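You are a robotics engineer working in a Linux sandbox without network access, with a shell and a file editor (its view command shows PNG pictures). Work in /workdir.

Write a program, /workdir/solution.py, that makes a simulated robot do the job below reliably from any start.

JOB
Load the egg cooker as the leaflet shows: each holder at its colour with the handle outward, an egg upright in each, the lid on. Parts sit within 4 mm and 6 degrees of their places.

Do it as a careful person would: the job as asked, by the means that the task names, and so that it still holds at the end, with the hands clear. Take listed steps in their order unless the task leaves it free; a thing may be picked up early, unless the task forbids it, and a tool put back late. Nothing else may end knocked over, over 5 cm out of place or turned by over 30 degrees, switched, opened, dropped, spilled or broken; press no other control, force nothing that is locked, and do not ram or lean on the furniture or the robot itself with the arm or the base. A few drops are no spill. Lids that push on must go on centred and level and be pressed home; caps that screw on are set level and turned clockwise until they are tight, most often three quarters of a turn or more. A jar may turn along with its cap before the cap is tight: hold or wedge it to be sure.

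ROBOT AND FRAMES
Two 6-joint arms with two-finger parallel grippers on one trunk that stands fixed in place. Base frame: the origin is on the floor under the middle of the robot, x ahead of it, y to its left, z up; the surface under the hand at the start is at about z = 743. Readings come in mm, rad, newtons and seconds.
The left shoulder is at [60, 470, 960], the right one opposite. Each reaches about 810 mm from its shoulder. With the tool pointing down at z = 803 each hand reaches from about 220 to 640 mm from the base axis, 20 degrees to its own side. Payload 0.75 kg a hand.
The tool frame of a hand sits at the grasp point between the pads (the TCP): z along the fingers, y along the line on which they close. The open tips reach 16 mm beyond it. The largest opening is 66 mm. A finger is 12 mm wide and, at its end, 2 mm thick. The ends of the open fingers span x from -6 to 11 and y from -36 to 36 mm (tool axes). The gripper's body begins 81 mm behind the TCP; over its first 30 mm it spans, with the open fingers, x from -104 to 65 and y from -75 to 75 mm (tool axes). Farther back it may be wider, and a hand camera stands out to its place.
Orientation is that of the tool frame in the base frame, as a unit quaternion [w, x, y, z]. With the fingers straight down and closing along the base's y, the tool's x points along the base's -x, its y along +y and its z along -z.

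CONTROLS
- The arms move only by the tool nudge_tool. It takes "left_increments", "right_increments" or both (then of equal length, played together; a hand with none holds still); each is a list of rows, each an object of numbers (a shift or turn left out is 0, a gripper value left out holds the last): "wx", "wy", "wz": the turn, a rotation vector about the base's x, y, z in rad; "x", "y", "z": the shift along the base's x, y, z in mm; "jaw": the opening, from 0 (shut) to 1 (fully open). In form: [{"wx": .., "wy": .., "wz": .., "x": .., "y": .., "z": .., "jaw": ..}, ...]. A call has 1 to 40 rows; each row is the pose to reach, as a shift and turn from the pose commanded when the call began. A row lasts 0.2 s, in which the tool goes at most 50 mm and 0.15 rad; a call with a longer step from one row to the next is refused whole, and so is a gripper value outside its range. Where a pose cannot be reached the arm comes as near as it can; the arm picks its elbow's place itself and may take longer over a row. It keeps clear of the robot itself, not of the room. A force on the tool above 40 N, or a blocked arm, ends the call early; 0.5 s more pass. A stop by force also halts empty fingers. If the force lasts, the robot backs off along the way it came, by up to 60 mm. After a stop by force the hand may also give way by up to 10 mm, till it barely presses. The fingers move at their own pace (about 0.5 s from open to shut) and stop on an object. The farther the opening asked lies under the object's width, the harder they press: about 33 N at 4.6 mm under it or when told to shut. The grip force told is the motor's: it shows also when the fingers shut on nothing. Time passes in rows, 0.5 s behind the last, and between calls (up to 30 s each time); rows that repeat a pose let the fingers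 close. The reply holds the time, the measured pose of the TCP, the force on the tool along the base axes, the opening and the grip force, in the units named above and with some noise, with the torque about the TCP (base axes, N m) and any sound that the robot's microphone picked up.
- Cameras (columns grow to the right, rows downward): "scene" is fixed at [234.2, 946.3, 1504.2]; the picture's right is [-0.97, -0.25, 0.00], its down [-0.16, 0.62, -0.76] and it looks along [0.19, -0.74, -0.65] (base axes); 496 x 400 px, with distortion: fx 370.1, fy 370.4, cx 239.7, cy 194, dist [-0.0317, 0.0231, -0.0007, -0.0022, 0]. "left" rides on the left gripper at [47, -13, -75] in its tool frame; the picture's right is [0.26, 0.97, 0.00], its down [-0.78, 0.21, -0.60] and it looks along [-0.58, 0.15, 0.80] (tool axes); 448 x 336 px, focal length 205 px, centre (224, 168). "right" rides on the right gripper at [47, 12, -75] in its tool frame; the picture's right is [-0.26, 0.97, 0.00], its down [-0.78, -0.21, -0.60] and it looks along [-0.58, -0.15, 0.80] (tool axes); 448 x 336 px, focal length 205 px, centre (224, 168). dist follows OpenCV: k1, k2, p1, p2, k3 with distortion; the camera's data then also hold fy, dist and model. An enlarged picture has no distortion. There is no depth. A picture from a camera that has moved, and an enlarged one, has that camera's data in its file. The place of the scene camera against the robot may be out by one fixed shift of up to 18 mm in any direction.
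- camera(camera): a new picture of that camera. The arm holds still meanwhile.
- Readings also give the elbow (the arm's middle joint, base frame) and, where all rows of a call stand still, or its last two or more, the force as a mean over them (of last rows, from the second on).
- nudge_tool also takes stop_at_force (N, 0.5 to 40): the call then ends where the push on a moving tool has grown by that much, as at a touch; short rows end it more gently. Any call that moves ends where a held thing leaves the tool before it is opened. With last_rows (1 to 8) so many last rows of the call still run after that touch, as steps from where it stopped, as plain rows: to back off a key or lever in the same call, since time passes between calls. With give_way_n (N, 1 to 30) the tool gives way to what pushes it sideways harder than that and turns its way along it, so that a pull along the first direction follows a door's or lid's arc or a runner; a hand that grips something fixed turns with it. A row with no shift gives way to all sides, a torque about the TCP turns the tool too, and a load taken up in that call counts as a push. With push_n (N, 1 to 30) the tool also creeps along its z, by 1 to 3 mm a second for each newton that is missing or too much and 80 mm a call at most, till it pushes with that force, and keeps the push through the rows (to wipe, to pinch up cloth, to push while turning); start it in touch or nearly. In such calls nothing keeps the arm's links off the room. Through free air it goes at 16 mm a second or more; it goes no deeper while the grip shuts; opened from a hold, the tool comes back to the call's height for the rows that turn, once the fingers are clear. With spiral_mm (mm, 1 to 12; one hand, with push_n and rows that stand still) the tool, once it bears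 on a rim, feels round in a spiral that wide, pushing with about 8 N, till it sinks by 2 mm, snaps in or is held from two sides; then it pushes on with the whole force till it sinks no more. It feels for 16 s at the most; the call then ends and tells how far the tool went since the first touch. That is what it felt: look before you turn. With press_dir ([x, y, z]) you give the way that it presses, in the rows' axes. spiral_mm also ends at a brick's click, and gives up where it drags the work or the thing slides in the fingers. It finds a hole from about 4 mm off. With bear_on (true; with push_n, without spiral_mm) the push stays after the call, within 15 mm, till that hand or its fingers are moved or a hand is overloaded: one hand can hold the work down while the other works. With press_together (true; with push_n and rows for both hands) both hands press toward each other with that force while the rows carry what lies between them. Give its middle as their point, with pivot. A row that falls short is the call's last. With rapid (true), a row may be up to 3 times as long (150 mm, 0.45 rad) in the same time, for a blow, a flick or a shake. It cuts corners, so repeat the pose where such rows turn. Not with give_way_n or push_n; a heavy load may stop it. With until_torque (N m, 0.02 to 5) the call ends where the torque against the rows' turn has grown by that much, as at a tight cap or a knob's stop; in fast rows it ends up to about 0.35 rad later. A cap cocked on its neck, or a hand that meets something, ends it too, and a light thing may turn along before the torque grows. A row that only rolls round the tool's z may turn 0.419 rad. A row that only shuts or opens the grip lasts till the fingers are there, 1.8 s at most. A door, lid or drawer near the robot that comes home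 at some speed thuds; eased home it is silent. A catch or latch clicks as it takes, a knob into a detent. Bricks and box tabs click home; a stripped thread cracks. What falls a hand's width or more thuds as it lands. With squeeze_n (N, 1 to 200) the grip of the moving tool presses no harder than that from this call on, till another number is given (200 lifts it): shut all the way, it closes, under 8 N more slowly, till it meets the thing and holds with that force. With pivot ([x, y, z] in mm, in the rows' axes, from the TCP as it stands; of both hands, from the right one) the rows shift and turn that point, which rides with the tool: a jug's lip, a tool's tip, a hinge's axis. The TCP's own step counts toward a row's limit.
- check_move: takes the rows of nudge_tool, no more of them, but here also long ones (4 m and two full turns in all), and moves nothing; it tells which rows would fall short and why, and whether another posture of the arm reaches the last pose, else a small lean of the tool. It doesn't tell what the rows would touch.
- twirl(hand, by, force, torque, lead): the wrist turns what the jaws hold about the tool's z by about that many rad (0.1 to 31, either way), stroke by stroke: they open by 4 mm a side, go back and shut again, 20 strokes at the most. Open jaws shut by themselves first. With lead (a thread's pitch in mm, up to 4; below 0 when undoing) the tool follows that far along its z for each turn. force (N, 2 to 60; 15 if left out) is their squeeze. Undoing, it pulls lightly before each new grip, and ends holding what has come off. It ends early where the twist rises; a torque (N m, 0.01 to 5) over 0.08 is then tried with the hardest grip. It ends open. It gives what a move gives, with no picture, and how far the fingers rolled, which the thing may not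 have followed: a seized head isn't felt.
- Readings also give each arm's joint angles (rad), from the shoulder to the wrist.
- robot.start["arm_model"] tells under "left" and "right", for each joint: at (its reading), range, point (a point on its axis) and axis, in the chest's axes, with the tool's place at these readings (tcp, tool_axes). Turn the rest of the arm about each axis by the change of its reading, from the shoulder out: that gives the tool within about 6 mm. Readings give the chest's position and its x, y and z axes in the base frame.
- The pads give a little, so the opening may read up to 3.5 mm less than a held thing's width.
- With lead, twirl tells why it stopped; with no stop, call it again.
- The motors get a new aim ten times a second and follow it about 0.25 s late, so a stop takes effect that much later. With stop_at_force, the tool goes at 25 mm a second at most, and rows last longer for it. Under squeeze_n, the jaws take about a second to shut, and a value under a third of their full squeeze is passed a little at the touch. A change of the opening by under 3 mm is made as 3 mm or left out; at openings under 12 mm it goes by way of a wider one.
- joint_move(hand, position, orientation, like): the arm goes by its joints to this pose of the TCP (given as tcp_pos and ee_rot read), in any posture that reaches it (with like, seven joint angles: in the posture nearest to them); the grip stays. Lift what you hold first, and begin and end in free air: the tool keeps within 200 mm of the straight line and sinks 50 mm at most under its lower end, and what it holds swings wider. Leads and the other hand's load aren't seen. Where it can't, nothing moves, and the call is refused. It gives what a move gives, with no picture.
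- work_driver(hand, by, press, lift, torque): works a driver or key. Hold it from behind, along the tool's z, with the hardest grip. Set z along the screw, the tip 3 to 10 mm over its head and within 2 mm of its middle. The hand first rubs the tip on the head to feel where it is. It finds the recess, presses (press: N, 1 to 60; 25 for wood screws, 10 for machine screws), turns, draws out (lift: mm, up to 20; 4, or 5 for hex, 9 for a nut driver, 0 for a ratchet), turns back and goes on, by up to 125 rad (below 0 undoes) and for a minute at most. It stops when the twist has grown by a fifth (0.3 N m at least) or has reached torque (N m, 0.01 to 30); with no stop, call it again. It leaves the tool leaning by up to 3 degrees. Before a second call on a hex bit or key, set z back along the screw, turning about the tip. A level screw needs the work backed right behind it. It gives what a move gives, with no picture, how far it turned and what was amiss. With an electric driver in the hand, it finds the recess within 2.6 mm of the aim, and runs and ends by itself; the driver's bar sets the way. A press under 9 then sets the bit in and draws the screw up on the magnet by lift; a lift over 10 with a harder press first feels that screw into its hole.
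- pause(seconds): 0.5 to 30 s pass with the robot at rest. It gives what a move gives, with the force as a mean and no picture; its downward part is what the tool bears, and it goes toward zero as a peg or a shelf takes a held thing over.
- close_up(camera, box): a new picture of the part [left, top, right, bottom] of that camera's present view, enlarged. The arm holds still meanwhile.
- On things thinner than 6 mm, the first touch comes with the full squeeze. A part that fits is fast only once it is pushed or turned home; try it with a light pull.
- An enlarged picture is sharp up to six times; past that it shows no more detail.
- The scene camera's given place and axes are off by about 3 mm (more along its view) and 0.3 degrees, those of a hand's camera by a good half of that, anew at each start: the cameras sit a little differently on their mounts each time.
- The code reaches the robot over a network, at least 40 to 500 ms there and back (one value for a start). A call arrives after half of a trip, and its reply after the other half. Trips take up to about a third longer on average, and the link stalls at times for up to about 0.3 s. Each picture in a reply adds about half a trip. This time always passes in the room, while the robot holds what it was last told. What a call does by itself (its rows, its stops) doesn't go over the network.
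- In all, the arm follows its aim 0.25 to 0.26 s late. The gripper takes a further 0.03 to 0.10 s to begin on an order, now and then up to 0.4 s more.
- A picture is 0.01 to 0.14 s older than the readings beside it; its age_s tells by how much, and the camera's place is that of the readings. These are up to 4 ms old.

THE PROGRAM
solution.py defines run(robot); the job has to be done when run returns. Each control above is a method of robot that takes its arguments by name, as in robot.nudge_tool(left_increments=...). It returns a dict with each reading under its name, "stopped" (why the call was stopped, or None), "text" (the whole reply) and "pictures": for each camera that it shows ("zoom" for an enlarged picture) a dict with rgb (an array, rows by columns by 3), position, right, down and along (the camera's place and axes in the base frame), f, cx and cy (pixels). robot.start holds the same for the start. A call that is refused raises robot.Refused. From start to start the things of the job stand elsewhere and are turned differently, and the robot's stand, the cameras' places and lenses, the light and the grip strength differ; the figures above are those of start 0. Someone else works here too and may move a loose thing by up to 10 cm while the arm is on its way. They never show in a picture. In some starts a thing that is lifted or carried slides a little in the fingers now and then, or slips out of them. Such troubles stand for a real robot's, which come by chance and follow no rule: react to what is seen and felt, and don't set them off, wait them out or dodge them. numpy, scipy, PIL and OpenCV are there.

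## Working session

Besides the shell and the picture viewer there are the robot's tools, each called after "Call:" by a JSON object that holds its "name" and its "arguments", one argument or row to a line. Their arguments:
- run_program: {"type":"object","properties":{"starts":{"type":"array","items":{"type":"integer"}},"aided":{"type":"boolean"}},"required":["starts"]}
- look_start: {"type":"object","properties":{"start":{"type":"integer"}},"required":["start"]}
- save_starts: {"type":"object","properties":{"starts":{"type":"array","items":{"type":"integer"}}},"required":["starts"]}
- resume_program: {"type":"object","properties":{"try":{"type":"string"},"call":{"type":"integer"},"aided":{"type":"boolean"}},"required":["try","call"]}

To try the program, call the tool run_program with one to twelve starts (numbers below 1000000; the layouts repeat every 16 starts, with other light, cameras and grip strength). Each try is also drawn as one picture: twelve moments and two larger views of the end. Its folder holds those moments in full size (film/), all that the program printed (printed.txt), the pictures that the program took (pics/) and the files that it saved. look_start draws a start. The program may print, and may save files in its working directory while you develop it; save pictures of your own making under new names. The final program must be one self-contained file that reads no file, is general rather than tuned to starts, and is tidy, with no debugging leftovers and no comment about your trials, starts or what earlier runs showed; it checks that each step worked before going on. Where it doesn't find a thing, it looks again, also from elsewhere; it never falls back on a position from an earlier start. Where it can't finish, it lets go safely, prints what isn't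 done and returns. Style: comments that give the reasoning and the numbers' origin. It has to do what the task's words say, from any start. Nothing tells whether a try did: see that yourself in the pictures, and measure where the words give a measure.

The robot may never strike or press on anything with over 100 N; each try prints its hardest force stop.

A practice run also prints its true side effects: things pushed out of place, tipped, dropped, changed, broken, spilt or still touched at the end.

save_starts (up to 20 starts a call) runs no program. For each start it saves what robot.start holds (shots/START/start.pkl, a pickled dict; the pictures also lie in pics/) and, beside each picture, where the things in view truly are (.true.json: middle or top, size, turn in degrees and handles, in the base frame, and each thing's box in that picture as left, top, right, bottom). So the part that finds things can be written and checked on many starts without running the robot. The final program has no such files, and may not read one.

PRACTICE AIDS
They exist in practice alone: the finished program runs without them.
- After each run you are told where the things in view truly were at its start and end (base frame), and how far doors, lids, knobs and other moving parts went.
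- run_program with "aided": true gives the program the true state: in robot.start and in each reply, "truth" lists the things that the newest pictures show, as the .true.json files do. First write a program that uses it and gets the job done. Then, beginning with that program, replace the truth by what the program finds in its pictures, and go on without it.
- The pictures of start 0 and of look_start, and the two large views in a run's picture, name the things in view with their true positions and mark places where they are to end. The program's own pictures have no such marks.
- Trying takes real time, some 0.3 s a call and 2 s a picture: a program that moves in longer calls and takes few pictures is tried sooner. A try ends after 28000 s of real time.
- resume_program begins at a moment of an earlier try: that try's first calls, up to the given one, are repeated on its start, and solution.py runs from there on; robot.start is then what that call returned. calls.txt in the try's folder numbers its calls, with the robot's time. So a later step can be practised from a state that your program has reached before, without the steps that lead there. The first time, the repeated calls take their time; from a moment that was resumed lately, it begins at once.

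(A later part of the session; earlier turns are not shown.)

```bash
cd /workdir && cat parts/5_arm* parts/6_plan*
```

```text
# ---------------------------------------------------------------------------- cameras and arms

class Camera(Frame):
    def __init__(self, robot, name, belief, parent, deviation):
        picture = robot.start["pictures"][name]
        pose = camera_pose(picture)
        super().__init__(belief, parent, inv(parent.pose) @ pose if parent else pose, deviation)
        self.robot, self.name = robot, name
        self.focal, self.centre = picture["f"], np.array([picture["cx"], picture["cy"]])
        self.size = np.array(picture["rgb"].shape[1::-1])

    def view(self, points, per_mm):
        """A picture of the points with so many pixels to a mm, stitched from close-ups."""
        seen = moved(inv(self.pose), points)
        pixels = seen[:, :2] / np.maximum(seen[:, 2:], 30) * self.focal + self.centre
        zoom = np.clip(per_mm * seen[:, 2].max() / self.focal, 1, 6)   # no detail past six times
        tile = self.size / zoom
        low = np.clip(pixels.min(0), 0, self.size - tile / 2)
        high = np.clip(pixels.max(0), low + tile / 2, self.size)
        counts = np.ceil((high - low) / (0.92 * tile))   # the overlap allows for the distortion
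        size, centre = ((high - low) * zoom).astype(int), (self.centre - low) * zoom
        canvas = np.zeros((size[1], size[0], 4), np.uint8)
        hull = cv2.convexHull(np.float32(pixels))
        for index in lattice(np.arange(counts[0]), np.arange(counts[1])):
            middle = low + (index + 0.5) * (high - low) / counts
            if cv2.pointPolygonTest(hull, middle.tolist(), True) < -0.4 * norm(tile):
                continue
            corner = np.clip(middle - tile / 2, 0, self.size - tile)
            part = np.round(np.r_[corner, corner + tile]).astype(int).tolist()
            picture = self.robot.close_up(camera=self.name, box=part)["pictures"]["zoom"]
            scale = zoom * self.focal / picture["f"]
            offset = centre - 0.5 - scale * (np.array([picture["cx"], picture["cy"]]) - 0.5)
            layer = cv2.warpAffine(cv2.cvtColor(np.uint8(picture["rgb"]), cv2.COLOR_RGB2RGBA),
                                   np.c_[scale * np.eye(2), offset], size.tolist(),
                                   flags=cv2.INTER_CUBIC)
            filled = cv2.erode(layer[..., 3], np.ones((5, 5))) == 255
            canvas[filled] = layer[filled]
        view = View(canvas[..., :3], zoom * self.focal, centre, self)
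        view.free &= cv2.erode(canvas[..., 3], np.ones((11, 11))) > 0
        return view


# The arm as `arm_model` describes it: the upper arm is cranked by BEND, the wrist is spherical.
UPPER_ARM, FOREARM, HAND_LENGTH, BEND = 305.85, 300.0, 199.75, 0.196
LOWEST = np.array([-2.6, -1.7, BEND + 0.16, -2.2, 0.15, -3.04])     # short of the joints' stops,
HIGHEST = np.array([2.6, 1.215, 3.0, 2.2, 2.19, 3.04])              # a straight elbow or wrist
RESERVE = np.array([0.1, 0.025, 0.15, 0.1, 0.1, 0.12])  # plans leave this much for corrections
REACH = 596.0   # from shoulder to wrist, with that reserve
PARKED = np.array([1.3, -0.6, 1.9, 0, 1.5, 0])      # swung outward, clear of the scene's view
SLACK = doubt(0.6, 0.6, 0.1, 0.1)   # what the arm's constant errors leave unexplained at the tool


class Arm(Frame):
    """One arm.  As a frame it is the tool, and its six errors are those of the joint readings.

    Joint angles here leave out the reading's idle third one, and count alike on both sides.
    """

    def __init__(self, robot, world, side):
        sign = 1 if side == "left" else -1
        self.stand = Frame(world.belief, None, shift(60, 470 * sign, 960), doubt(5, 2, 0.5, 0))
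        super().__init__(world.belief, self.stand, None, np.repeat([0.7, 2.5], 3) * DEG)
        self.robot, self.world, self.side = robot, world, side
        self.mirror = np.array([-sign, 1, 1, -sign, 1, -sign])
        self.parked = PARKED * (sign, 1, 1, 1, 1, 1)
        self.held = self.command = None
        self.read(robot.start)
        self.tool = Frame(world.belief, self, np.eye(4), SLACK)
        self.camera = Camera(robot, side, world.belief, self.tool, doubt(1.7, 2.2, 0.2, 0.2))

    def read(self, reply):
        self.reply = reply
        self.reading = np.delete(reply[f"{self.side}_joint angles"], 2) * self.mirror
        self.opening = reply[f"{self.side}_width"]

    @property
    def joints(self):
        return self.reading + self.belief.errors[self.slot]

    @property
    def shoulder(self):
        return self.stand.pose[:3, 3]

    @property
    def pose(self):
        return self.forward(self.joints)[0]

    def forward(self, joints, as_read=False):
        """The tool's pose and the places of the wrist and the elbow, truly or as they are read."""
        turn, lift, bend, roll, pitch, spin = np.moveaxis(joints, -1, 0)
        stand = self.stand.base if as_read else self.stand.pose
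        elbow = stand @ about("z", turn) @ about("y", lift + BEND) @ shift(z=UPPER_ARM)
        wrist = elbow @ about("y", bend - BEND) @ shift(z=FOREARM)
        hand = about("z", roll) @ about("y", pitch) @ about("z", spin) @ shift(z=HAND_LENGTH)
        return wrist @ hand, wrist[..., :3, 3], elbow[..., :3, 3]

    def inverse(self, tool):
        """The joint angles, elbow up; beyond the arm's reach they lie outside the limits."""
        wrist = inv(self.stand.pose) @ tool @ (inv(self.tool.local) @ shift(z=-HAND_LENGTH))
        x, y, z = np.moveaxis(wrist[..., :3, 3], -1, 0)
        bend = np.arccos(np.clip((x * x + y * y + z * z - UPPER_ARM ** 2 - FOREARM ** 2)
                                 / (2 * UPPER_ARM * FOREARM), -1, 1))
        turn = np.arctan2(y, x)
        lift = (np.arctan2(np.hypot(x, y), z)
                - np.arctan2(FOREARM * np.sin(bend), UPPER_ARM + FOREARM * np.cos(bend)))
        hand = about("y", -lift - bend) @ about("z", -turn) @ wrist
        roll = np.arctan2(hand[..., 1, 2], hand[..., 0, 2])
        spin = np.arctan2(hand[..., 2, 1], -hand[..., 2, 0])
        return np.stack([turn, lift - BEND, bend + BEND, roll, tilt_of(hand), spin], -1)

    def allows(self, joints, reserve=1.0):
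        reading, margin = joints - self.belief.errors[self.slot], reserve * RESERVE
        return ((reading > LOWEST + margin) & (reading < HIGHEST - margin)).all(-1)

    def nearest_joints(self, tool):
        """Joint angles within the limits that come close to the poses."""
        errors = self.belief.errors[self.slot]
        joints = self.inverse(self.drawn_in(tool, REACH + 7))
        return np.clip(joints, LOWEST + errors, HIGHEST + errors)

    def drawn_in(self, tool, reach=REACH):
        """The poses, shifted level toward the shoulder as far as the reach demands."""
        wrist = tool[..., :3, 3] - HAND_LENGTH * tool[..., :3, 2] - self.shoulder
        out = norm(wrist[..., :2], axis=-1)
        excess = np.maximum(out - np.sqrt(np.maximum(reach ** 2 - wrist[..., 2] ** 2, 4e4)), 0)
        return shift(-wrist[..., 0] * excess / out, -wrist[..., 1] * excess / out) @ tool

    def room(self, joints, opening, things):
        """The least distance of the hand and the forearm from the things and the table."""
        tool, wrist, elbow = self.forward(joints)
        points = moved(np.float32(tool), np.float32(hand_skin(opening)))
        rooms = [clearance(points, things), points[..., 2].min(-1) - self.world.height,
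                 clearance(np.linspace(wrist, elbow, 9, axis=-2), things, 70) - 45]
        for thing in things:    # a handle is so small that it could pass between those points
            if thing.shape is HOLDER and norm(tool[:, :3, 3] - thing.middle, axis=1).min() < 200:
                top = moved(np.float32(inv(tool) @ thing.pose), np.float32(KNOB_TOP))
                rooms.append(HAND.distance(top.reshape(-1, 3)).reshape(len(top), -1).min(1))
        return np.minimum.reduce(rooms)

    def lead(self, joints, directions):
        """By how much the command has to lead the joints, against gravity and friction.

        Weights (kg), softness (rad per N m) and friction (rad) are fitted to slow moves.
        """
        def energy(angles):
            tool, wrist, elbow = self.forward(angles)
            return 0.00981 * (0.86 * elbow[..., 2] + 0.88 * wrist[..., 2] + 0.32 * tool[..., 2, 3])
        load = (energy(joints[:, None] + 1e-4 * np.eye(6)) - energy(joints)[:, None]) / 1e-4
        friction = (3.7, 3.2, 4.5, 2.5, 2, 4.5) + np.abs(load) * (0, 1.25, 1.1, 0, 0, 0)
        return (load * (0, 2.8, 2.8, 4, 4, 0) + directions * friction) / 1000

    def at_ease(self):
        """The command that holds the arm where it is without straining against anything."""
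        return np.clip(self.reading + self.lead(self.reading[None], 0)[0], LOWEST, HIGHEST)

    def take_over(self):
        """Rows count from the commanded pose, which is known only once it has been given."""
        self.command = self.at_ease()
        pose = self.forward(self.command, as_read=True)[0]
        turn = np.roll(Rotation.from_matrix(pose[:3, :3]).as_quat(), 1)
        try:
            self.read(self.robot.joint_move(
                hand=self.side, position=pose[:3, 3].tolist(), orientation=turn.tolist(),
                like=np.insert(self.command * self.mirror, 2, 0).tolist()))
        except self.robot.Refused:
            debug_say("joint_move refused")  # DEBUG
            self.command = self.reading

    def send(self, commands, opening=None, **options):
        """One call of nudge_tool, with a row for each set of commanded joint angles."""
        poses = self.forward(np.vstack([self.command, commands]), as_read=True)[0]
        steps = np.c_[poses[1:, :3, 3] - poses[0, :3, 3], untwist(poses[1:] @ inv(poses[0]))[:, 3:]]
        jaw = {} if opening is None else {"jaw": float(np.clip(opening / 66, 0, 1))}
        rows = [dict(zip(("x", "y", "z", "wx", "wy", "wz"), row), **jaw) for row in steps.tolist()]
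        before = self.reading
        try:
            self.read(self.robot.nudge_tool(**{f"{self.side}_increments": rows}, **options))
            stop = self.reply["stopped"] or next((key for key in self.reply if "reach" in key), "")
        except self.robot.Refused as refusal:
            stop = refusal
        self.command = commands[-1]
        self.tool.fade(0.98 * np.exp(-norm(self.reading - before)), SLACK)
        debug_send(self, commands, opening, options)  # DEBUG
        if stop:
            self.take_over()
            raise Trouble(f"the {self.side} arm did not finish its move: {stop}")

    def in_rows(self, start, path, pace, turn):
        """Joint angles along a path, so dense that the tool goes and turns no more than this."""
        track = [start]
        for goal in path:
            poses = self.forward(np.linspace(track[-1], goal, 21))[0]
            steps = untwist(inv(poses[:-1]) @ poses[1:])
            rows = 20 * max(norm(steps[:, :3], axis=1).max() / pace,
                            norm(steps[:, 3:], axis=1).max() / turn)
            track += list(np.linspace(track[-1], goal, int(rows) + 2)[1:])
        return np.array(track)

    def follow(self, path, pace, opening=None):
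        """Move through true joint angles, with the tool going up to `pace` mm in a row."""
        if not self.allows(np.array(path), -0.4).all():
            raise Trouble(f"the {self.side} arm cannot reach that pose")
        track = self.in_rows(self.joints, path, pace, 0.09) - self.belief.errors[self.slot]
        directions = np.clip(np.diff(track, axis=0) / 0.001, -1, 1)
        commands = np.clip(track[1:] + self.lead(track[1:], directions), LOWEST, HIGHEST)
        commands = self.in_rows(self.command, commands, 48, 0.13)[1:]   # a row's own limits
        # A call's turn is a single rotation vector, so it has to stay well under half a turn.
        for part in np.array_split(commands, np.ceil(len(commands) / 26)):
            self.send(part, opening)

    def settle(self, tool, points, tolerance, keen=(0, 0, 0)):
        """Correct the pose until these points of the tool are within `tolerance` of their aims.

        Height counts half, and a miss along the direction `keen` threefold.
        """
        goal, extra = self.inverse(tool), 0
        for attempt in range(14):
            miss = moved(tool, points) - moved(self.tool.pose, points)
            miss = np.maximum(norm(miss * (1, 1, 0.5), axis=1), 3 * np.abs(miss @ keen))
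            debug_settle(self, tool, miss)  # DEBUG
            if miss.max() < tolerance * max(1, attempt / 7):    # friction scatters by about 0.6 mm
                break
            before = goal - self.joints
            self.follow([goal + extra], 10)
            after = goal - self.joints      # a joint that sticks is urged on
            extra = np.where(before * after > 0, extra + np.clip(0.6 * after, -0.003, 0.003), 0)

    def press(self, tool, depth):
        """Aim below a pose, by the joints that a force from below would load.

        Aiming straight down would bend the wrist on as well and drag the thing by about 2 mm.
        """
        joints = self.inverse(tool)
        slopes = (self.forward(joints + 1e-4 * np.eye(6))[0][:, 2, 3]
                  - self.forward(joints)[0][2, 3]) / 1e-4
        self.follow([joints - depth * slopes / (slopes @ slopes)], 3)

    def grip(self, opening, **options):
        """Work the fingers.  They shake the arm, which would creep if it were under strain."""
        self.send(self.at_ease()[None])
        self.send(np.tile(self.command, (3, 1)), opening, **options)

    def hide(self, view, opening=None):
        """Leave out of a view what this arm covers in it."""
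        back = inv(view.camera.pose)
        for finger in finger_sections(opening or self.opening, FINGER[:, 0]):
            for piece in np.concatenate([finger[:-1], finger[1:]], 1):
                view.cover(moved(back @ self.tool.pose, piece), 6)
        if view.camera is not self.camera:
            view.cover(moved(back @ self.tool.pose, HAND.skin), 6)
            _, wrist, elbow = self.forward(self.joints)
            for link in moved(back, np.array([[wrist, elbow], [elbow, self.shoulder]])):
                view.cover(link, 45 * view.focal / max(link[:, 2].min(), 200))

    def look(self):
        picture = self.robot.camera(camera=self.side)["pictures"][self.side]
        view = View(picture["rgb"], self.camera.focal, self.camera.centre, self.camera)
        self.hide(view)
        return view


# ------------------------------------------------------------------------------------ planning

def pinch(tips, width, azimuths, cost=0.0, beyond=0.0, lean=78, rolls=(0,)):
    """Grasps round one place of the finger tips' middle: tool poses, widths and costs.

    The fingers close along one of the `azimuths` and reach `beyond` that place.  The tool leans
    about the closing line by up to `lean`, and across it by one of the `rolls` (all in degrees).
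    """
    azimuth, lean, roll = lattice(azimuths, np.arange(-lean, lean + 1, 6), rolls).T * DEG
    poses = (shift(*tips) @ about("z", azimuth) @ about("x", roll) @ about("y", np.pi + lean)
             @ shift(z=beyond) @ shift(*-TIP))
    costs = cost + (lean / (40 * DEG)) ** 2 + (roll / (14 * DEG)) ** 2
    return poses, np.full(len(poses), width), costs


class Grasps:
    """The ways to hold one kind of thing: those pinches in which only the tips touch it."""

    def __init__(self, shape, squeeze, pinches):
        poses, widths, costs = map(np.concatenate, zip(*pinches))
        skin = moved(poses, hand_skin(widths + 10))
        free = shape.distance(skin.reshape(-1, 3)).reshape(len(poses), -1).min(1) > 1.5
        self.poses, self.widths, self.costs = poses[free], widths[free], costs[free]
        self.squeeze = squeeze


GRASPS = {
    GUARD: Grasps(GUARD, 200, [pinch((0, 0, 20), 4, [0]), pinch((0, 0, 22), 44, [90], 3)]),
    # A grid whose fin is out of reach can still be brought nearer by a pair of its walls.
    GRID: Grasps(GRID, 200, [pinch((0, 0, 36), 4, [0]), pinch((0, 0, 40), 44, [90], 3, 4)]
                 + [pinch((11 * side, 0, 41), 4, [0], 2) for side in SIDES]
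                 + [pinch((35 * side, 37, 14), 16, [90, 270], 6) for side in SIDES]
                 + [pinch((68, 0, 14), 24, [0, 180], 6)]),
    HOLDER: Grasps(HOLDER, 200, [pinch(KNOB - (0, 0, 3), 12, [0, 180], 0, 2),
                                 pinch(KNOB - (0, 0, 3), 18, [90, 270], 0.5, 2)]),
    LID: Grasps(LID, 200, [pinch((0, 0, 24), 22, range(0, 180, 15), 0, 4)]),
    # Eggs get a light squeeze.  A deep grasp is the safest, but the corner cells may only have
    # room for one that ends above the waist.
    EGG: Grasps(EGG, 12, [pinch((0, 0, EGG_WAIST), 43, [0], 0, 5)]
                + [pinch((0, 0, EGG_WAIST), 43, [0], cost, beyond, 48, range(-18, 19, 6))
                   for cost, beyond in ((1, 1), (2, -3), (4, -6))]),
}
WIDE_GAP, NARROW_GAP = 22.0, 6.0    # fingers wider than a thing: on the table, in the cooker
REGRASP = 2.5   # what setting a thing down and taking it anew costs in itself


class Place:
    """Where a thing stands or is to stand, relative to the frame that carries it.

    The last `depth` mm of the way there are a close fit, whose mouth may be set off a little.
    Above them the thing keeps `aside`.
    """

    def __init__(self, shape, parent, local, depth=0.0, aside=(0, 0, 0)):
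        self.shape, self.parent, self.local, self.depth = shape, parent, local, depth
        self.in_cooker = isinstance(parent, Thing)
        self.gap = NARROW_GAP if self.in_cooker else WIDE_GAP
        self.mouth, self.aside = np.zeros(3), parent.pose[:3, :3] @ aside
        under = PEDESTAL.high[0] + 15 - moved(self.pose, shape.corners)[:, 0].min()
        self.aside[0] += max(under, 0)

    @property
    def pose(self):
        return self.parent.pose @ self.local

    def turns(self):
        """The turns about z with which the thing stands there just as well."""
        step = self.shape.period or (5 if self.in_cooker else 15) * DEG
        return about("z", np.arange(0, 359 * DEG, step))

    def error(self, thing):
        """How far the thing's middle is from its place there, in mm, and its turn in degrees."""
        middle = shift(z=self.shape.high[2] / 2)
        pose = inv(self.pose @ middle) @ thing.pose @ middle
        yaw = wrapped(yaw_of(pose), self.shape.period) if self.shape.period else 0
        return untwist(pose @ about("z", yaw - yaw_of(pose))) / doubt(1, 1, 1, 1)


class Planner:
    """Chooses grasps and ways that the arms can reach and that keep clear of all known things."""

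    def __init__(self, world, arms):
        self.world, self.arms = world, arms

    def others(self, thing):
        return [other for other in self.world.things if thing not in (other, other.parent)]

    def cruise(self):
        """The height at which things pass over all but the leaflet, even over those not yet found."""
        unknown = (HOLDER if self.world.all(LEAFLET) else LEAFLET).high[2] + self.world.height
        held = [arm.held for arm in self.arms]
        return 22 + max([unknown] + [thing.surroundings(0)[:, 2].max() for thing in self.world.things
                                     if thing.shape is not LEAFLET and thing not in held])

    def way_up(self, arm, tools, place):
        """The tool poses along which a held thing leaves its place: [..., step, pose]."""
        first = place.depth + 10
        last = max(self.cruise() - place.pose[2, 3], first + 12)
        rises = np.r_[0, first, np.linspace(first + 8, last, 5)]
        aside = np.outer(rises > first, place.aside)
        poses = shift(aside[:, 0], aside[:, 1], rises) @ tools[..., None, :, :]
        poses[..., 2:, :, :] = arm.drawn_in(poses[..., 2:, :, :], REACH + (4 if arm.held else 0))
        return poses

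    def way_back(self, arm, tools):
        """The tool poses along which the empty hand leaves a grasp: back, then up."""
        back = tools[..., None, :, :] @ shift(z=-np.array([0.0, 20, 45]))
        last = back[..., 2:, :, :]
        rise = np.maximum(self.cruise() + 20 - last[..., 2, 3], 20) * (0.4, 1)
        return np.concatenate([back, arm.drawn_in(shift(z=rise) @ last)], -3)

    def access(self, arm, thing, place, grasps, openings):
        """The cost of taking or leaving the thing at the place: [turn, grasp].

        Once the thing is in the hand, the reserves that the plan kept may be used up.
        """
        reserve, least = (0.2, -3) if arm.held else (1, -1)
        tools = place.pose @ place.turns()[:, None] @ grasps
        openings = np.broadcast_to(openings, tools.shape[:2])
        others, lifted = self.others(thing), self.way_up(arm, tools, place)
        joints = arm.inverse(np.concatenate([self.way_back(arm, tools), lifted[:, :, 1::2]], 2))
        room = np.where(arm.allows(joints, reserve).all(2)
                        & arm.allows(arm.inverse(lifted), reserve).all(2), 25.0, -np.inf)
        for step in range(joints.shape[2]):
            alive = room > least
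            if alive.any():
                room[alive] = np.minimum(room[alive],
                                         arm.room(joints[alive, step], openings[alive], others))
        # Where the arm has to draw in as it lifts, the thing needs room beside its straight way.
        poses = lifted[:, :, 2:] @ inv(grasps)[:, None]
        sway = norm(poses[..., :2, 3] - place.pose[:2, 3] - place.aside[:2], axis=-1)
        check = (sway > 1) & (room > least)[..., None]
        if check.any():
            check[check] = clearance(moved(poses[check], thing.shape.skin), others) < 6 + least
            room[check.any(2)] = -np.inf
        # The hand follows its path to within about 3 mm, so coming closer than 8 mm has a cost.
        return np.where(room > least, (np.maximum(8 - room, 0) / 3) ** 2, np.inf)

    def options(self, thing, place):
        """The cost of each grasp at the place, and the best turn for it: [arm, grasp] each."""
        grasps = GRASPS[thing.shape]
        costs = np.array([self.access(arm, thing, place, grasps.poses, grasps.widths + place.gap)
                          for arm in self.arms])
        return costs.min(1) + grasps.costs / 2, costs.argmin(1)

    def blindness(self, arm, shape):
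        """A cost for each grasp in which the hand's camera sees too little to aim the thing."""
        grasps, costs = GRASPS[shape], []
        if shape is EGG:    # it sits right before the camera in every grasp
            return 0 * grasps.costs
        view = View(np.zeros((*arm.camera.size[::-1], 3)), arm.camera.focal, arm.camera.centre,
                    arm.camera)
        arm.hide(view, grasps.widths[0])
        for pose in inv(grasps.poses @ arm.camera.local):
            costs.append((max(90 - len(view.visible(shape, pose, [])), 0) / 22) ** 2)
        return costs

    def free_spots(self, thing):
        """A few roomy spots on the table at which the thing can be set down and taken anew."""
        others, radius = self.others(thing), norm(thing.shape.high - thing.shape.low) / 2
        spots = lattice(np.arange(200, 620, 15), np.arange(-450, 600, 15), [self.world.height])
        room = clearance(spots[:, None] + lattice([0], [0], (3, 20, 60, 100)), others, 200) - radius
        reaches = np.array([norm(spots[:, :2] - arm.shoulder[:2], axis=1) for arm in self.arms])
        chosen = []
        for reach in [reaches.max(0)] * 3 + [reaches.min(0)] * 2:   # for both arms, then for either
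            cost = (np.maximum(reach - 540, 0) + 2 * np.maximum(60 - room, 0)
                    + 0.05 * norm(spots - thing.pose[:3, 3], axis=1))
            cost[room < 15] = np.inf
            for spot in chosen:
                cost[norm(spots - spot, axis=1) < 55] = np.inf
            if np.isfinite(cost.min()):
                chosen.append(spots[cost.argmin()])
        return chosen

    def stops(self, thing):
        """Places on the table for the thing: upright, and lying too if it lies now."""
        rests = thing.shape.rests
        lying = max(rests, key=lambda rest: rest[2, :3] @ thing.pose[2, :3])
        for spot in self.free_spots(thing):
            for yaw in np.arange(0, 360, 30) * DEG:
                if yaw < (thing.shape.period or 1e-3):
                    yield Place(thing.shape, self.world.table, flat(*spot[:2], 0, yaw))
                if lying is not rests[0]:
                    yield Place(thing.shape, self.world.table, flat(*spot[:2], 0, yaw) @ lying)

    def first_leg(self, thing, start, goal):
        """How to move the thing next: arm, grasp, turn, and the goal or a place on the way."""
        taking, turns = self.options(thing, start)
        blind = [self.blindness(arm, thing.shape) for arm in self.arms]
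        places, leaving = [goal], self.options(thing, goal)[0][None] + blind
        costs = taking + leaving
        for stop in self.stops(thing):
            if not costs.min() > taking.min() + leaving[0].min() + REGRASP + 1:
                break
            places.append(stop)
            leaving = np.vstack([leaving, self.options(thing, stop)[0][None]])
            onward = np.r_[0, np.full(len(places) - 1, np.inf)][:, None, None]
            for _ in range(3):  # the cost from each stop on, by way of up to three in all
                legs = leaving[1:] + (leaving + onward).min(0)
                onward[1:] = REGRASP + legs.min((1, 2), keepdims=True)
            costs = taking + leaving + onward
        if not np.isfinite(costs.min()):
            debug_say("no way", taking.min(1), leaving[0].min(1))  # DEBUG
            raise Trouble(f"no hand can bring the {thing} to its place")
        target, arm, grasp = np.unravel_index(costs.argmin(), costs.shape)
        debug_plan(self, thing, taking, leaving, costs, places, target, arm, grasp)  # DEBUG
        return self.arms[arm], grasp, start.turns()[turns[arm, grasp]], places[target]

    def route(self, arm, goal):
        """Joint angles to pass on the way to `goal`, so that the hand and its load stay clear."""
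        others, ends = self.others(arm.held), np.array([arm.joints, goal])
        routes = [[arm.joints, goal]]
        for rise, reach in lattice((30, 70, 130), (REACH, 520, 440)):
            raised = arm.inverse(arm.drawn_in(shift(z=rise) @ arm.forward(ends)[0], reach))
            routes.append([arm.joints, *np.clip(raised, LOWEST + RESERVE, HIGHEST - RESERVE), goal])
        rooms = []
        for route in routes:
            joints = np.vstack([np.linspace(a, b, 3 + int(np.abs(b - a) @ (30, 30, 25, 12, 12, 6)))
                                for a, b in zip(route, route[1:])])
            room = arm.room(joints, 66.0, others)
            if arm.held:
                skin = moved(arm.forward(joints)[0] @ arm.held.local, arm.held.shape.skin)
                room = np.minimum.reduce([room, clearance(skin, others),
                                          skin[..., 2].min(1) - self.world.height])
            rooms.append(room.min())
            if rooms[-1] > min(18, room[0] - 2, room[-1] - 2):
                return route[1:]
        if max(rooms) < 4:
            raise Trouble(f"the {arm.side} arm has no clear way")
        return routes[int(np.argmax(rooms))][1:]

    def viewpoints(self, arm, point):
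        """Safe joint angles at which the hand's camera sees the point above its fingers."""
        azimuth, lean, roll, distance = lattice(
            np.arange(0, 360, 30) * DEG, np.array([12, 28, 44, 58]) * DEG,
            np.arange(0, 360, 45) * DEG, (240, 330, 440)).T
        eyes = shift(*point) @ about("z", azimuth) @ about("y", np.pi - lean) @ shift(z=-distance)
        tools = eyes @ about("z", roll) @ about("x", -20 * DEG) @ inv(arm.camera.local)
        joints = arm.inverse(tools)
        x, y, z = tools[:, :3, 3].T     # the hand stays over the table and away from its shoulder
        good = (arm.allows(joints) & (z > self.cruise() + 40) & (tools[:, 2, 2] < -0.5) & (x > 200)
                & (np.abs(y) < 680) & (norm(tools[:, :2, 3] - arm.shoulder[:2], axis=1) > 220))
        if good.any():
            good[good] = arm.room(joints[good], 66.0, self.world.things) >= 25
        for thing in self.world.all(COOKER) + self.world.all(LEAFLET):
            back = inv(thing.pose)
            good &= ~thing.shape.hides(moved(back, eyes[:, :3, 3]), moved(back, point)[0], 0)
        costs = distance / 100 + 3 * lean + np.abs(joints[:, 5]) / 2
        return joints[good][np.argsort(costs[good], kind="stable")]

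    def park(self, but=None):
        for arm in self.arms:
            if arm is not but and norm(arm.joints - arm.parked) > 0.3:
                arm.follow(self.route(arm, arm.parked), 36)

    def travel(self, arm, joints, opening=None):
        self.park(but=arm)
        arm.follow(self.route(arm, joints), 25 if arm.held else 36, opening)
```

```bash
cd /workdir && cat parts/7_look* parts/8_transfer*
```

```text
# ------------------------------------------------------------------------------------- looking

WANTED = {COOKER: 1, LEAFLET: 1, GUARD: 1, GRID: 1, LID: 1, BOARD: 1, EGG: 6, HOLDER: 6}
CELLS = [(x, side) for side in SIDES for x in COLUMNS]
COLOURS = ("black", "white", "blue", "green", "yellow", "red")  # as the leaflet takes them
SPOTS = lattice(np.arange(230, 860, 40), np.arange(-560, 780, 40), [0])     # for searching


class Lookout:
    """Finds the things and keeps track of them, with the scene's and the hands' cameras."""

    def __init__(self, robot, planner):
        self.planner, self.world, self.arms = planner, planner.world, planner.arms
        self.scene = Camera(robot, "scene", self.world.belief, None, doubt(10, 10, 0.3, 0.3))
        self.unseen = np.ones(len(SPOTS))   # the chance that a thing there has been overlooked

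    def overview(self, points, per_mm):
        """The scene camera's picture of the points, without what the arms hide."""
        view = self.scene.view(points, per_mm)
        for arm in self.arms:
            arm.hide(view)
        return view

    def tour(self, point, count, arms=None):
        """Pictures of a point by the nearest hand, from postures that differ widely."""
        for arm in sorted(arms or self.arms, key=lambda arm: norm(arm.shoulder - point)):
            postures = self.planner.viewpoints(arm, point)
            postures = postures[np.abs(postures[:, 5]) < 2.4]
            if len(postures):
                novelty = np.full(len(postures), np.inf)
                for _ in range(count):
                    posture = postures[novelty.argmax()]
                    novelty = np.minimum(novelty, norm(postures - posture, axis=1))
                    self.planner.travel(arm, posture, 66)
                    yield arm.look()
                return

    def take_in(self, view, but=None):
        """Correct the estimates by all that a picture shows; returns what it should show but
        does not."""
        absent = []
        for thing in self.planner.others(but):
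            share = self.world.share_in_view(view, thing) if thing.shape is not LEAFLET else 0
            seen = share > 0.2 and self.world.observe(view, thing)
            per_mm = view.focal / norm(thing.middle - view.camera.pose[:3, 3])
            if not seen and share > 0.7 and per_mm > 0.4:
                debug_say("absent", thing, round(share, 2), round(norm(view.camera.pose[:3, 3] - thing.middle)))  # DEBUG
                absent.append(thing)
        return absent

    def confirm(self, view, thing):
        """Whether the thing is seen.  What is round it comes first, since that fixes the camera."""
        self.take_in(view, thing)
        return self.world.observe(view, thing, nudged=True)

    def look_again(self, thing):
        """Look for the thing from other sides, and forget it if it is not there.

        Only the table is searched for forgotten things, so in the cooker each look is wider.
        """
        for view in self.tour(thing.middle, 6 if thing.in_cooker else 2):
            if self.confirm(view, thing):
                return True
            thing.loosen(thing.in_cooker * doubt(4, 5, 10, 6), shift(*thing.middle))
        self.world.forget(thing)
        return False

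    def read_marks(self, view, cooker):
        """The colours that a picture shows on the rim, as votes: [colour, cell]."""
        pose, blockers = inv(view.camera.pose) @ cooker.pose, self.world.blockers(view, cooker)
        names = []
        for x, side in CELLS:
            mark, metal = (view.colour(moved(pose @ shift(x, side * MARK_ROW, RIM),
                                             lattice(along, (-2, 2), [0])), blockers)
                           for along in ((-10, -3, 3, 10), (-28, -23, 23, 28)))
            names.append(colour_name(mark, metal))
        return np.array([[name == colour for name in names] for colour in COLOURS])

    def missing(self):
        return [shape for shape, count in WANTED.items() if len(self.world.all(shape)) < count]

    def take_stock(self, view, spot=None):
        """Round a spot, or else everywhere: forget what has gone, and find what is missing."""
        world = self.world
        area = WORK_AREA if spot is None else np.r_[spot[:2] - 190, spot[:2] + 190]
        for thing in self.take_in(view):
            inside = (thing.middle[:2] > area[:2]).all() and (thing.middle[:2] < area[2:]).all()
            loose = thing.parent is world.table and thing.shape is not COOKER
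            if inside and loose and not world.observe(view, thing, nudged=True):
                world.forget(thing)
        for shape in self.missing():
            world.discover(view, shape, WANTED[shape] - len(world.all(shape)), area)
        plain = ((SPOTS[:, :2] - 30 > area[:2]) & (SPOTS[:, :2] + 30 < area[2:])).all(1)
        for corner in lattice((-25, 25), (-25, 25), [world.height + 10]):
            plain &= view.shows(SPOTS + corner, world)
        self.unseen[plain] *= 0.2

    def survey(self):
        self.planner.park()
        self.unseen[:] = 1
        heights = self.world.height + np.array([-8, 157])
        self.take_stock(self.overview(lattice(WORK_AREA[::2], WORK_AREA[1::2], heights), 1.0))

    def likely_spots(self):
        """How likely each spot is to hold a missing thing, before any looking."""
        spots = SPOTS + (0, 0, self.world.height + 30)
        gaps = clearance(spots[:, None], self.world.things, 300)
        middle = np.mean([thing.middle for thing in self.world.things] + [spots.mean(0)], 0)
        chances = np.exp(-norm((spots - middle) / (300, 500, np.inf), axis=1) ** 2)
        hints = [self.world.vacated[shape] for shape in self.missing() if shape in self.world.vacated]
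        hints += [board.middle for board in self.world.all(BOARD) if EGG in self.missing()]
        for hint in hints:
            chances += 8 * np.exp(-(norm(spots - hint, axis=1) / 130) ** 2)
        return chances * (gaps > 5)

    def search(self):
        """Look with the hands for what is still missing."""
        nearness = np.exp(-(norm(SPOTS[:, None] - SPOTS, axis=2) / 70) ** 2)
        for _ in range(14):
            if not self.missing():
                break
            best = (nearness @ (self.unseen * self.likely_spots())).argmax()
            spot = SPOTS[best] + (0, 0, self.world.height + 20)
            debug_say("search", spot, [NAMES[s] for s in self.missing()])  # DEBUG
            self.unseen[nearness[best] > 0.4] *= 0.3    # even if no hand gets a view of it
            for view in self.tour(spot, 2):
                self.take_stock(view, spot)
                if not self.missing():
                    break

# ------------------------------------------------------------------------------- moving things

class Transfer:
    """One arm's handling of one thing, from the grasp to the release."""

    def __init__(self, lookout, arm, thing, start):
        self.lookout, self.planner, self.world = lookout, lookout.planner, lookout.world
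        self.arm, self.thing = arm, thing
        self.place, self.turn = start, np.eye(4)    # whence the thing comes, later where it goes

    def grasp(self, grasp, turn):
        """Go to the thing, looking on the way whether it is still there, and shut the fingers."""
        arm, thing, grasps = self.arm, self.thing, GRASPS[self.thing.shape]
        hold, width = turn @ grasps.poses[grasp], grasps.widths[grasp]
        arm.hold = hold  # DEBUG

        def way():
            return self.planner.way_back(arm, thing.pose @ hold)

        self.planner.travel(arm, arm.inverse(way()[-1]), width + self.place.gap)
        for steps in ([3, 2], [1], []):
            self.check_table(arm.look())
            if steps:
                arm.follow(arm.inverse(way()[steps]), 20)
        arm.settle(way()[1], TIP[None], self.place.gap / 6)
        arm.follow(arm.inverse(way()[:1]), 8)
        for tries_left in (2, 1, 0):
            # A finger that meets a standing egg 1 mm early rolls it by over 2 degrees.
            arm.settle(way()[0], TIP[None], 1.2, way()[0][:3, 1] * (thing.shape is EGG))
            debug_say("at grasp", untwist(inv(way()[0]) @ arm.tool.pose) / doubt(1, 1, 1, 1))  # DEBUG
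            arm.grip(0, squeeze_n=grasps.squeeze)
            debug_say("closed", arm.opening, untwist(inv(way()[0]) @ arm.tool.pose) / doubt(1, 1, 1, 1), debug_truth(arm, thing) if thing.shape is EGG else "")  # DEBUG
            # The arm may creep while the fingers shut, and leave them too near an edge.
            if norm((inv(way()[0]) @ arm.tool.pose)[:3:2, 3]) < 3.5 or not tries_left:
                break
            arm.grip(width + NARROW_GAP)
        if not max(width - 6, width / 2) < arm.opening < width + 3:
            raise Trouble(f"the fingers shut to {arm.opening} mm instead of on the {thing}")
        tips = arm.tool.pose @ shift(*TIP)      # the fingers have centred the thing between them
        off_centre = (inv(tips) @ way()[0] @ shift(*TIP))[1, 3]
        thing.attach(arm.tool, shift(*-off_centre * tips[:3, 1]) @ thing.pose)
        thing.loosen(np.r_[1, 0.3, 1, np.full(3, 1.5 * DEG)], tips)
        arm.held = thing

    def check_table(self, view):
        """Make sure that nobody has moved the thing or one of its neighbours."""
        thing, world = self.thing, self.world
        doubtful = [other for other in self.lookout.take_in(view, thing)
                    if other.parent is world.table and other.shape in GRASPS
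                    and norm(other.middle - thing.middle) < 150]
        if world.share_in_view(view, thing) > 0.3:
            doubtful.insert(0, thing)
        for other in doubtful:
            seen = world.observe(view, other, nudged=True) or self.seen_from_afar(other)
            if not seen and other.parent is world.table:
                world.forget(other)
                raise Trouble(f"the {other} is no longer where it was")

    def seen_from_afar(self, thing):
        return self.lookout.confirm(self.lookout.overview(thing.surroundings(12), 2), thing)

    def check_hold(self, thorough=False):
        """Measure how the thing sits in the fingers, since it may have slid."""
        arm, thing = self.arm, self.thing
        thing.loosen(SLIDE / 6, arm.tool.pose @ shift(*TIP))
        seen = self.lookout.confirm(arm.look(), thing)
        if thorough or not seen:
            seen |= self.seen_from_afar(thing)
        debug_say("in hand", seen, arm.opening, untwist(arm.hold @ thing.local) / doubt(1, 1, 1, 1), debug_truth(arm, thing) if thorough else "")  # DEBUG
        return seen

    def lift(self):
        arm = self.arm
        arm.follow(arm.nearest_joints(self.planner.way_up(arm, arm.tool.pose, self.place)[1:]), 12)
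        if not self.check_hold():
            raise Trouble(f"the {self.thing} is not seen in the hand")

    def costs(self, place):
        """The cost of each turn with which the thing, as it is held, can be left at the place."""
        return self.planner.access(self.arm, self.thing, place, inv(self.thing.local)[None],
                                   self.arm.opening + place.gap)[:, 0]

    def aim_at(self, place):
        # Of turns that are equally good, take the one that is nearest.
        swing = norm(untwist(inv(place.pose @ place.turns()) @ self.thing.pose)[:, 3:], axis=1)
        costs = self.costs(place) + 0.02 * swing
        debug_say("put costs", costs.min())  # DEBUG
        if not np.isfinite(costs.min()):
            raise Trouble(f"the {self.thing} does not fit its place as it is held")
        self.place, self.turn = place, place.turns()[costs.argmin()]

    def tool(self, rise=0.0):
        """The tool's pose that holds the thing so far above its place."""
        x, y, _ = np.multiply.outer(self.place.mouth, np.greater(rise, 5))
        return shift(x, y, rise) @ self.place.pose @ self.turn @ inv(self.thing.local)

    def height(self):
        return self.thing.pose[2, 3] - self.place.pose[2, 3]

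    def move_to(self, rise, pace):
        heights = np.linspace(self.height(), rise, 2 + int(abs(self.height() - rise) / 10))[1:]
        self.arm.follow(self.arm.inverse(self.tool(heights)), pace)
        debug_say("down", rise, self.place.error(self.thing), self.arm.reply[self.arm.side + "_wrist_force"])  # DEBUG

    def steady(self, rise):
        self.arm.settle(self.tool(rise), moved(self.thing.local, self.thing.shape.corners[::2]), 1.2)
        debug_say("hover", self.place.error(self.thing))  # DEBUG

    def put(self, place):
        """Carry the thing over the place and lower it into it; where it catches, try again."""
        arm = self.arm
        self.aim_at(place)
        self.planner.travel(arm, arm.inverse(self.planner.way_up(arm, self.tool(), place)[-1]))
        self.check_hold(thorough=True)
        self.aim_at(place)
        arm.follow(arm.inverse(self.planner.way_up(arm, self.tool(), place)[:0:-1]), 12)
        for _ in range(4):
            self.check_hold(thorough=True)
            if self.enter() and self.touch_down():
                return self.release()
            self.move_to(place.depth + 8, 8)
        raise Trouble(f"the {self.thing} does not go down into its place")

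    def set_right(self, place):
        """Correct a thing that is in its place already, without taking it out."""
        self.aim_at(place)
        if not self.touch_down():
            raise Trouble(f"the {self.thing} does not go down into its place")
        self.release()

    def enter(self):
        """Lower the thing past the edge at which a close fit begins."""
        depth = self.place.depth
        self.steady(depth + 6)
        if depth > 15:
            self.move_to(depth - 12, 5)
            self.check_hold()
            if self.height() > depth - 6 or norm(self.place.error(self.thing)[3:5]) > 3:
                return False
            self.move_to(6, 8)
        return True

    def touch_down(self):
        self.steady(4)
        if self.thing.shape is EGG and not self.place.in_cooker:
            # Dragged along the table by 2 mm an egg tips over, so it is let go just above it.
            for rise in (1.5, 1, 0.5, 0):
                if self.height() > 1.8:
                    self.move_to(rise, 3)
        else:
            self.move_to(0, 3)
            for depth in (2.5, 4.5, 7):     # until the thing stays behind the command
                self.arm.press(self.tool(), depth)
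                debug_say("press", depth, self.place.error(self.thing), self.arm.reply[self.arm.side + "_wrist_force"])  # DEBUG
                if self.height() > 2.2 - depth:
                    break
        return self.height() < (5 if self.place.in_cooker else 9)

    def let_go(self, support):
        """Open the fingers as wide as there is room for."""
        arm, thing = self.arm, self.thing
        arm.held = None
        thing.attach(support, thing.pose)
        thing.loosen(doubt(1.5, 1.5, 2, 2), shift(*thing.middle))
        gaps = np.linspace(NARROW_GAP, WIDE_GAP + 2, 7)
        joints = arm.inverse(self.planner.way_back(arm, arm.tool.pose)[:3])
        others = self.planner.others(thing)
        roomy = [arm.room(joints, arm.opening + gap, others).min() > 3 for gap in gaps]
        arm.grip(arm.opening + max(gaps[roomy], default=NARROW_GAP))

    def come_to_rest(self):
        """Expect what the place does to a thing that is let go: a ring centres, a floor levels.

        The lid is left to be measured in full, since a rib on the rim would tilt it only little.
        """
        thing, place = self.thing, self.place
        local = inv(place.pose) @ thing.pose
        if thing.shape is EGG and place.in_cooker:
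            thing.attach(place.parent, place.pose)
            thing.loosen(doubt(0.4, 0.4, 4, 0), place.pose @ shift(z=EGG_WAIST - 3))
        elif thing.shape is not LID and tilt_of(place.pose) < 1:
            thing.attach(place.parent, place.pose @ flat(*local[:2, 3], 0, yaw_of(local)))
            thing.loosen(doubt(2.5, 0.3, 1.5 if thing.shape is EGG else 0.1, 2))

    def release(self):
        """Let go, draw back, and see whether the thing has stayed."""
        arm, thing = self.arm, self.thing
        debug_say("before release", debug_truth(arm, thing) if thing.shape is EGG else "")  # DEBUG
        self.let_go(self.place.parent)
        self.come_to_rest()
        way = arm.nearest_joints(self.planner.way_back(arm, arm.tool.pose))
        arm.follow(way[1:3], 10)
        seen = self.lookout.confirm(arm.look(), thing)
        arm.follow(way[3:], 20)
        debug_say("left", seen, self.place.error(thing), debug_truth(arm, thing))  # DEBUG
        if not seen and not self.lookout.look_again(thing):
            raise Trouble(f"the {thing} did not stay where it was put")

    def abandon(self):
        """After a trouble: put down what the hand still holds, and get clear."""
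        arm, thing, place = self.arm, self.thing, self.place
        if arm.held:
            arm.grip(0)
            if arm.opening > 2:
                return self.set_aside()
            arm.held = None
            if place.in_cooker and norm(place.error(thing)[:2]) < 15:   # it may have fallen in
                thing.attach(place.parent, place.pose @ self.turn)
                thing.loosen(doubt(3, 3, 6, 3), shift(*thing.middle))
                self.get_clear()
                return self.lookout.look_again(thing)
            self.world.forget(thing)
        self.get_clear()

    def set_aside(self):
        """Lift the thing straight out and put it on the table, standing or else lying."""
        arm = self.arm
        rise = self.planner.cruise() - self.thing.surroundings(0)[:, 2].min()
        if rise > 0:
            arm.follow(arm.nearest_joints(shift(z=np.linspace(0, rise, 8)[1:]) @ arm.tool.pose), 12)
        self.check_hold(thorough=True)
        for place in self.planner.stops(self.thing):
            if np.isfinite(self.costs(place).min()):
                return self.put(place)
        raise Trouble(f"there is no place to set the {self.thing} down")

    def get_clear(self):
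        arm = self.arm
        if arm.tool.pose[2, 3] < self.planner.cruise() + 10:
            arm.grip(arm.opening + NARROW_GAP)
            arm.follow(arm.nearest_joints(self.planner.way_back(arm, arm.tool.pose)[1:]), 15)

    def give_up(self):
        """As a last resort, lower the thing where it is until something bears it, and let go."""
        arm = self.arm
        if arm.held:
            drop = self.thing.surroundings(0)[:, 2].min() - self.world.height
            with contextlib.suppress(Trouble):
                for tool in shift(z=-np.arange(0, drop + 3, 3)) @ arm.tool.pose:
                    arm.follow(arm.nearest_joints(tool[None]), 3)
                    if arm.tool.pose[2, 3] > tool[2, 3] + 4:
                        break
            self.let_go(self.world.table)
        self.get_clear()
```

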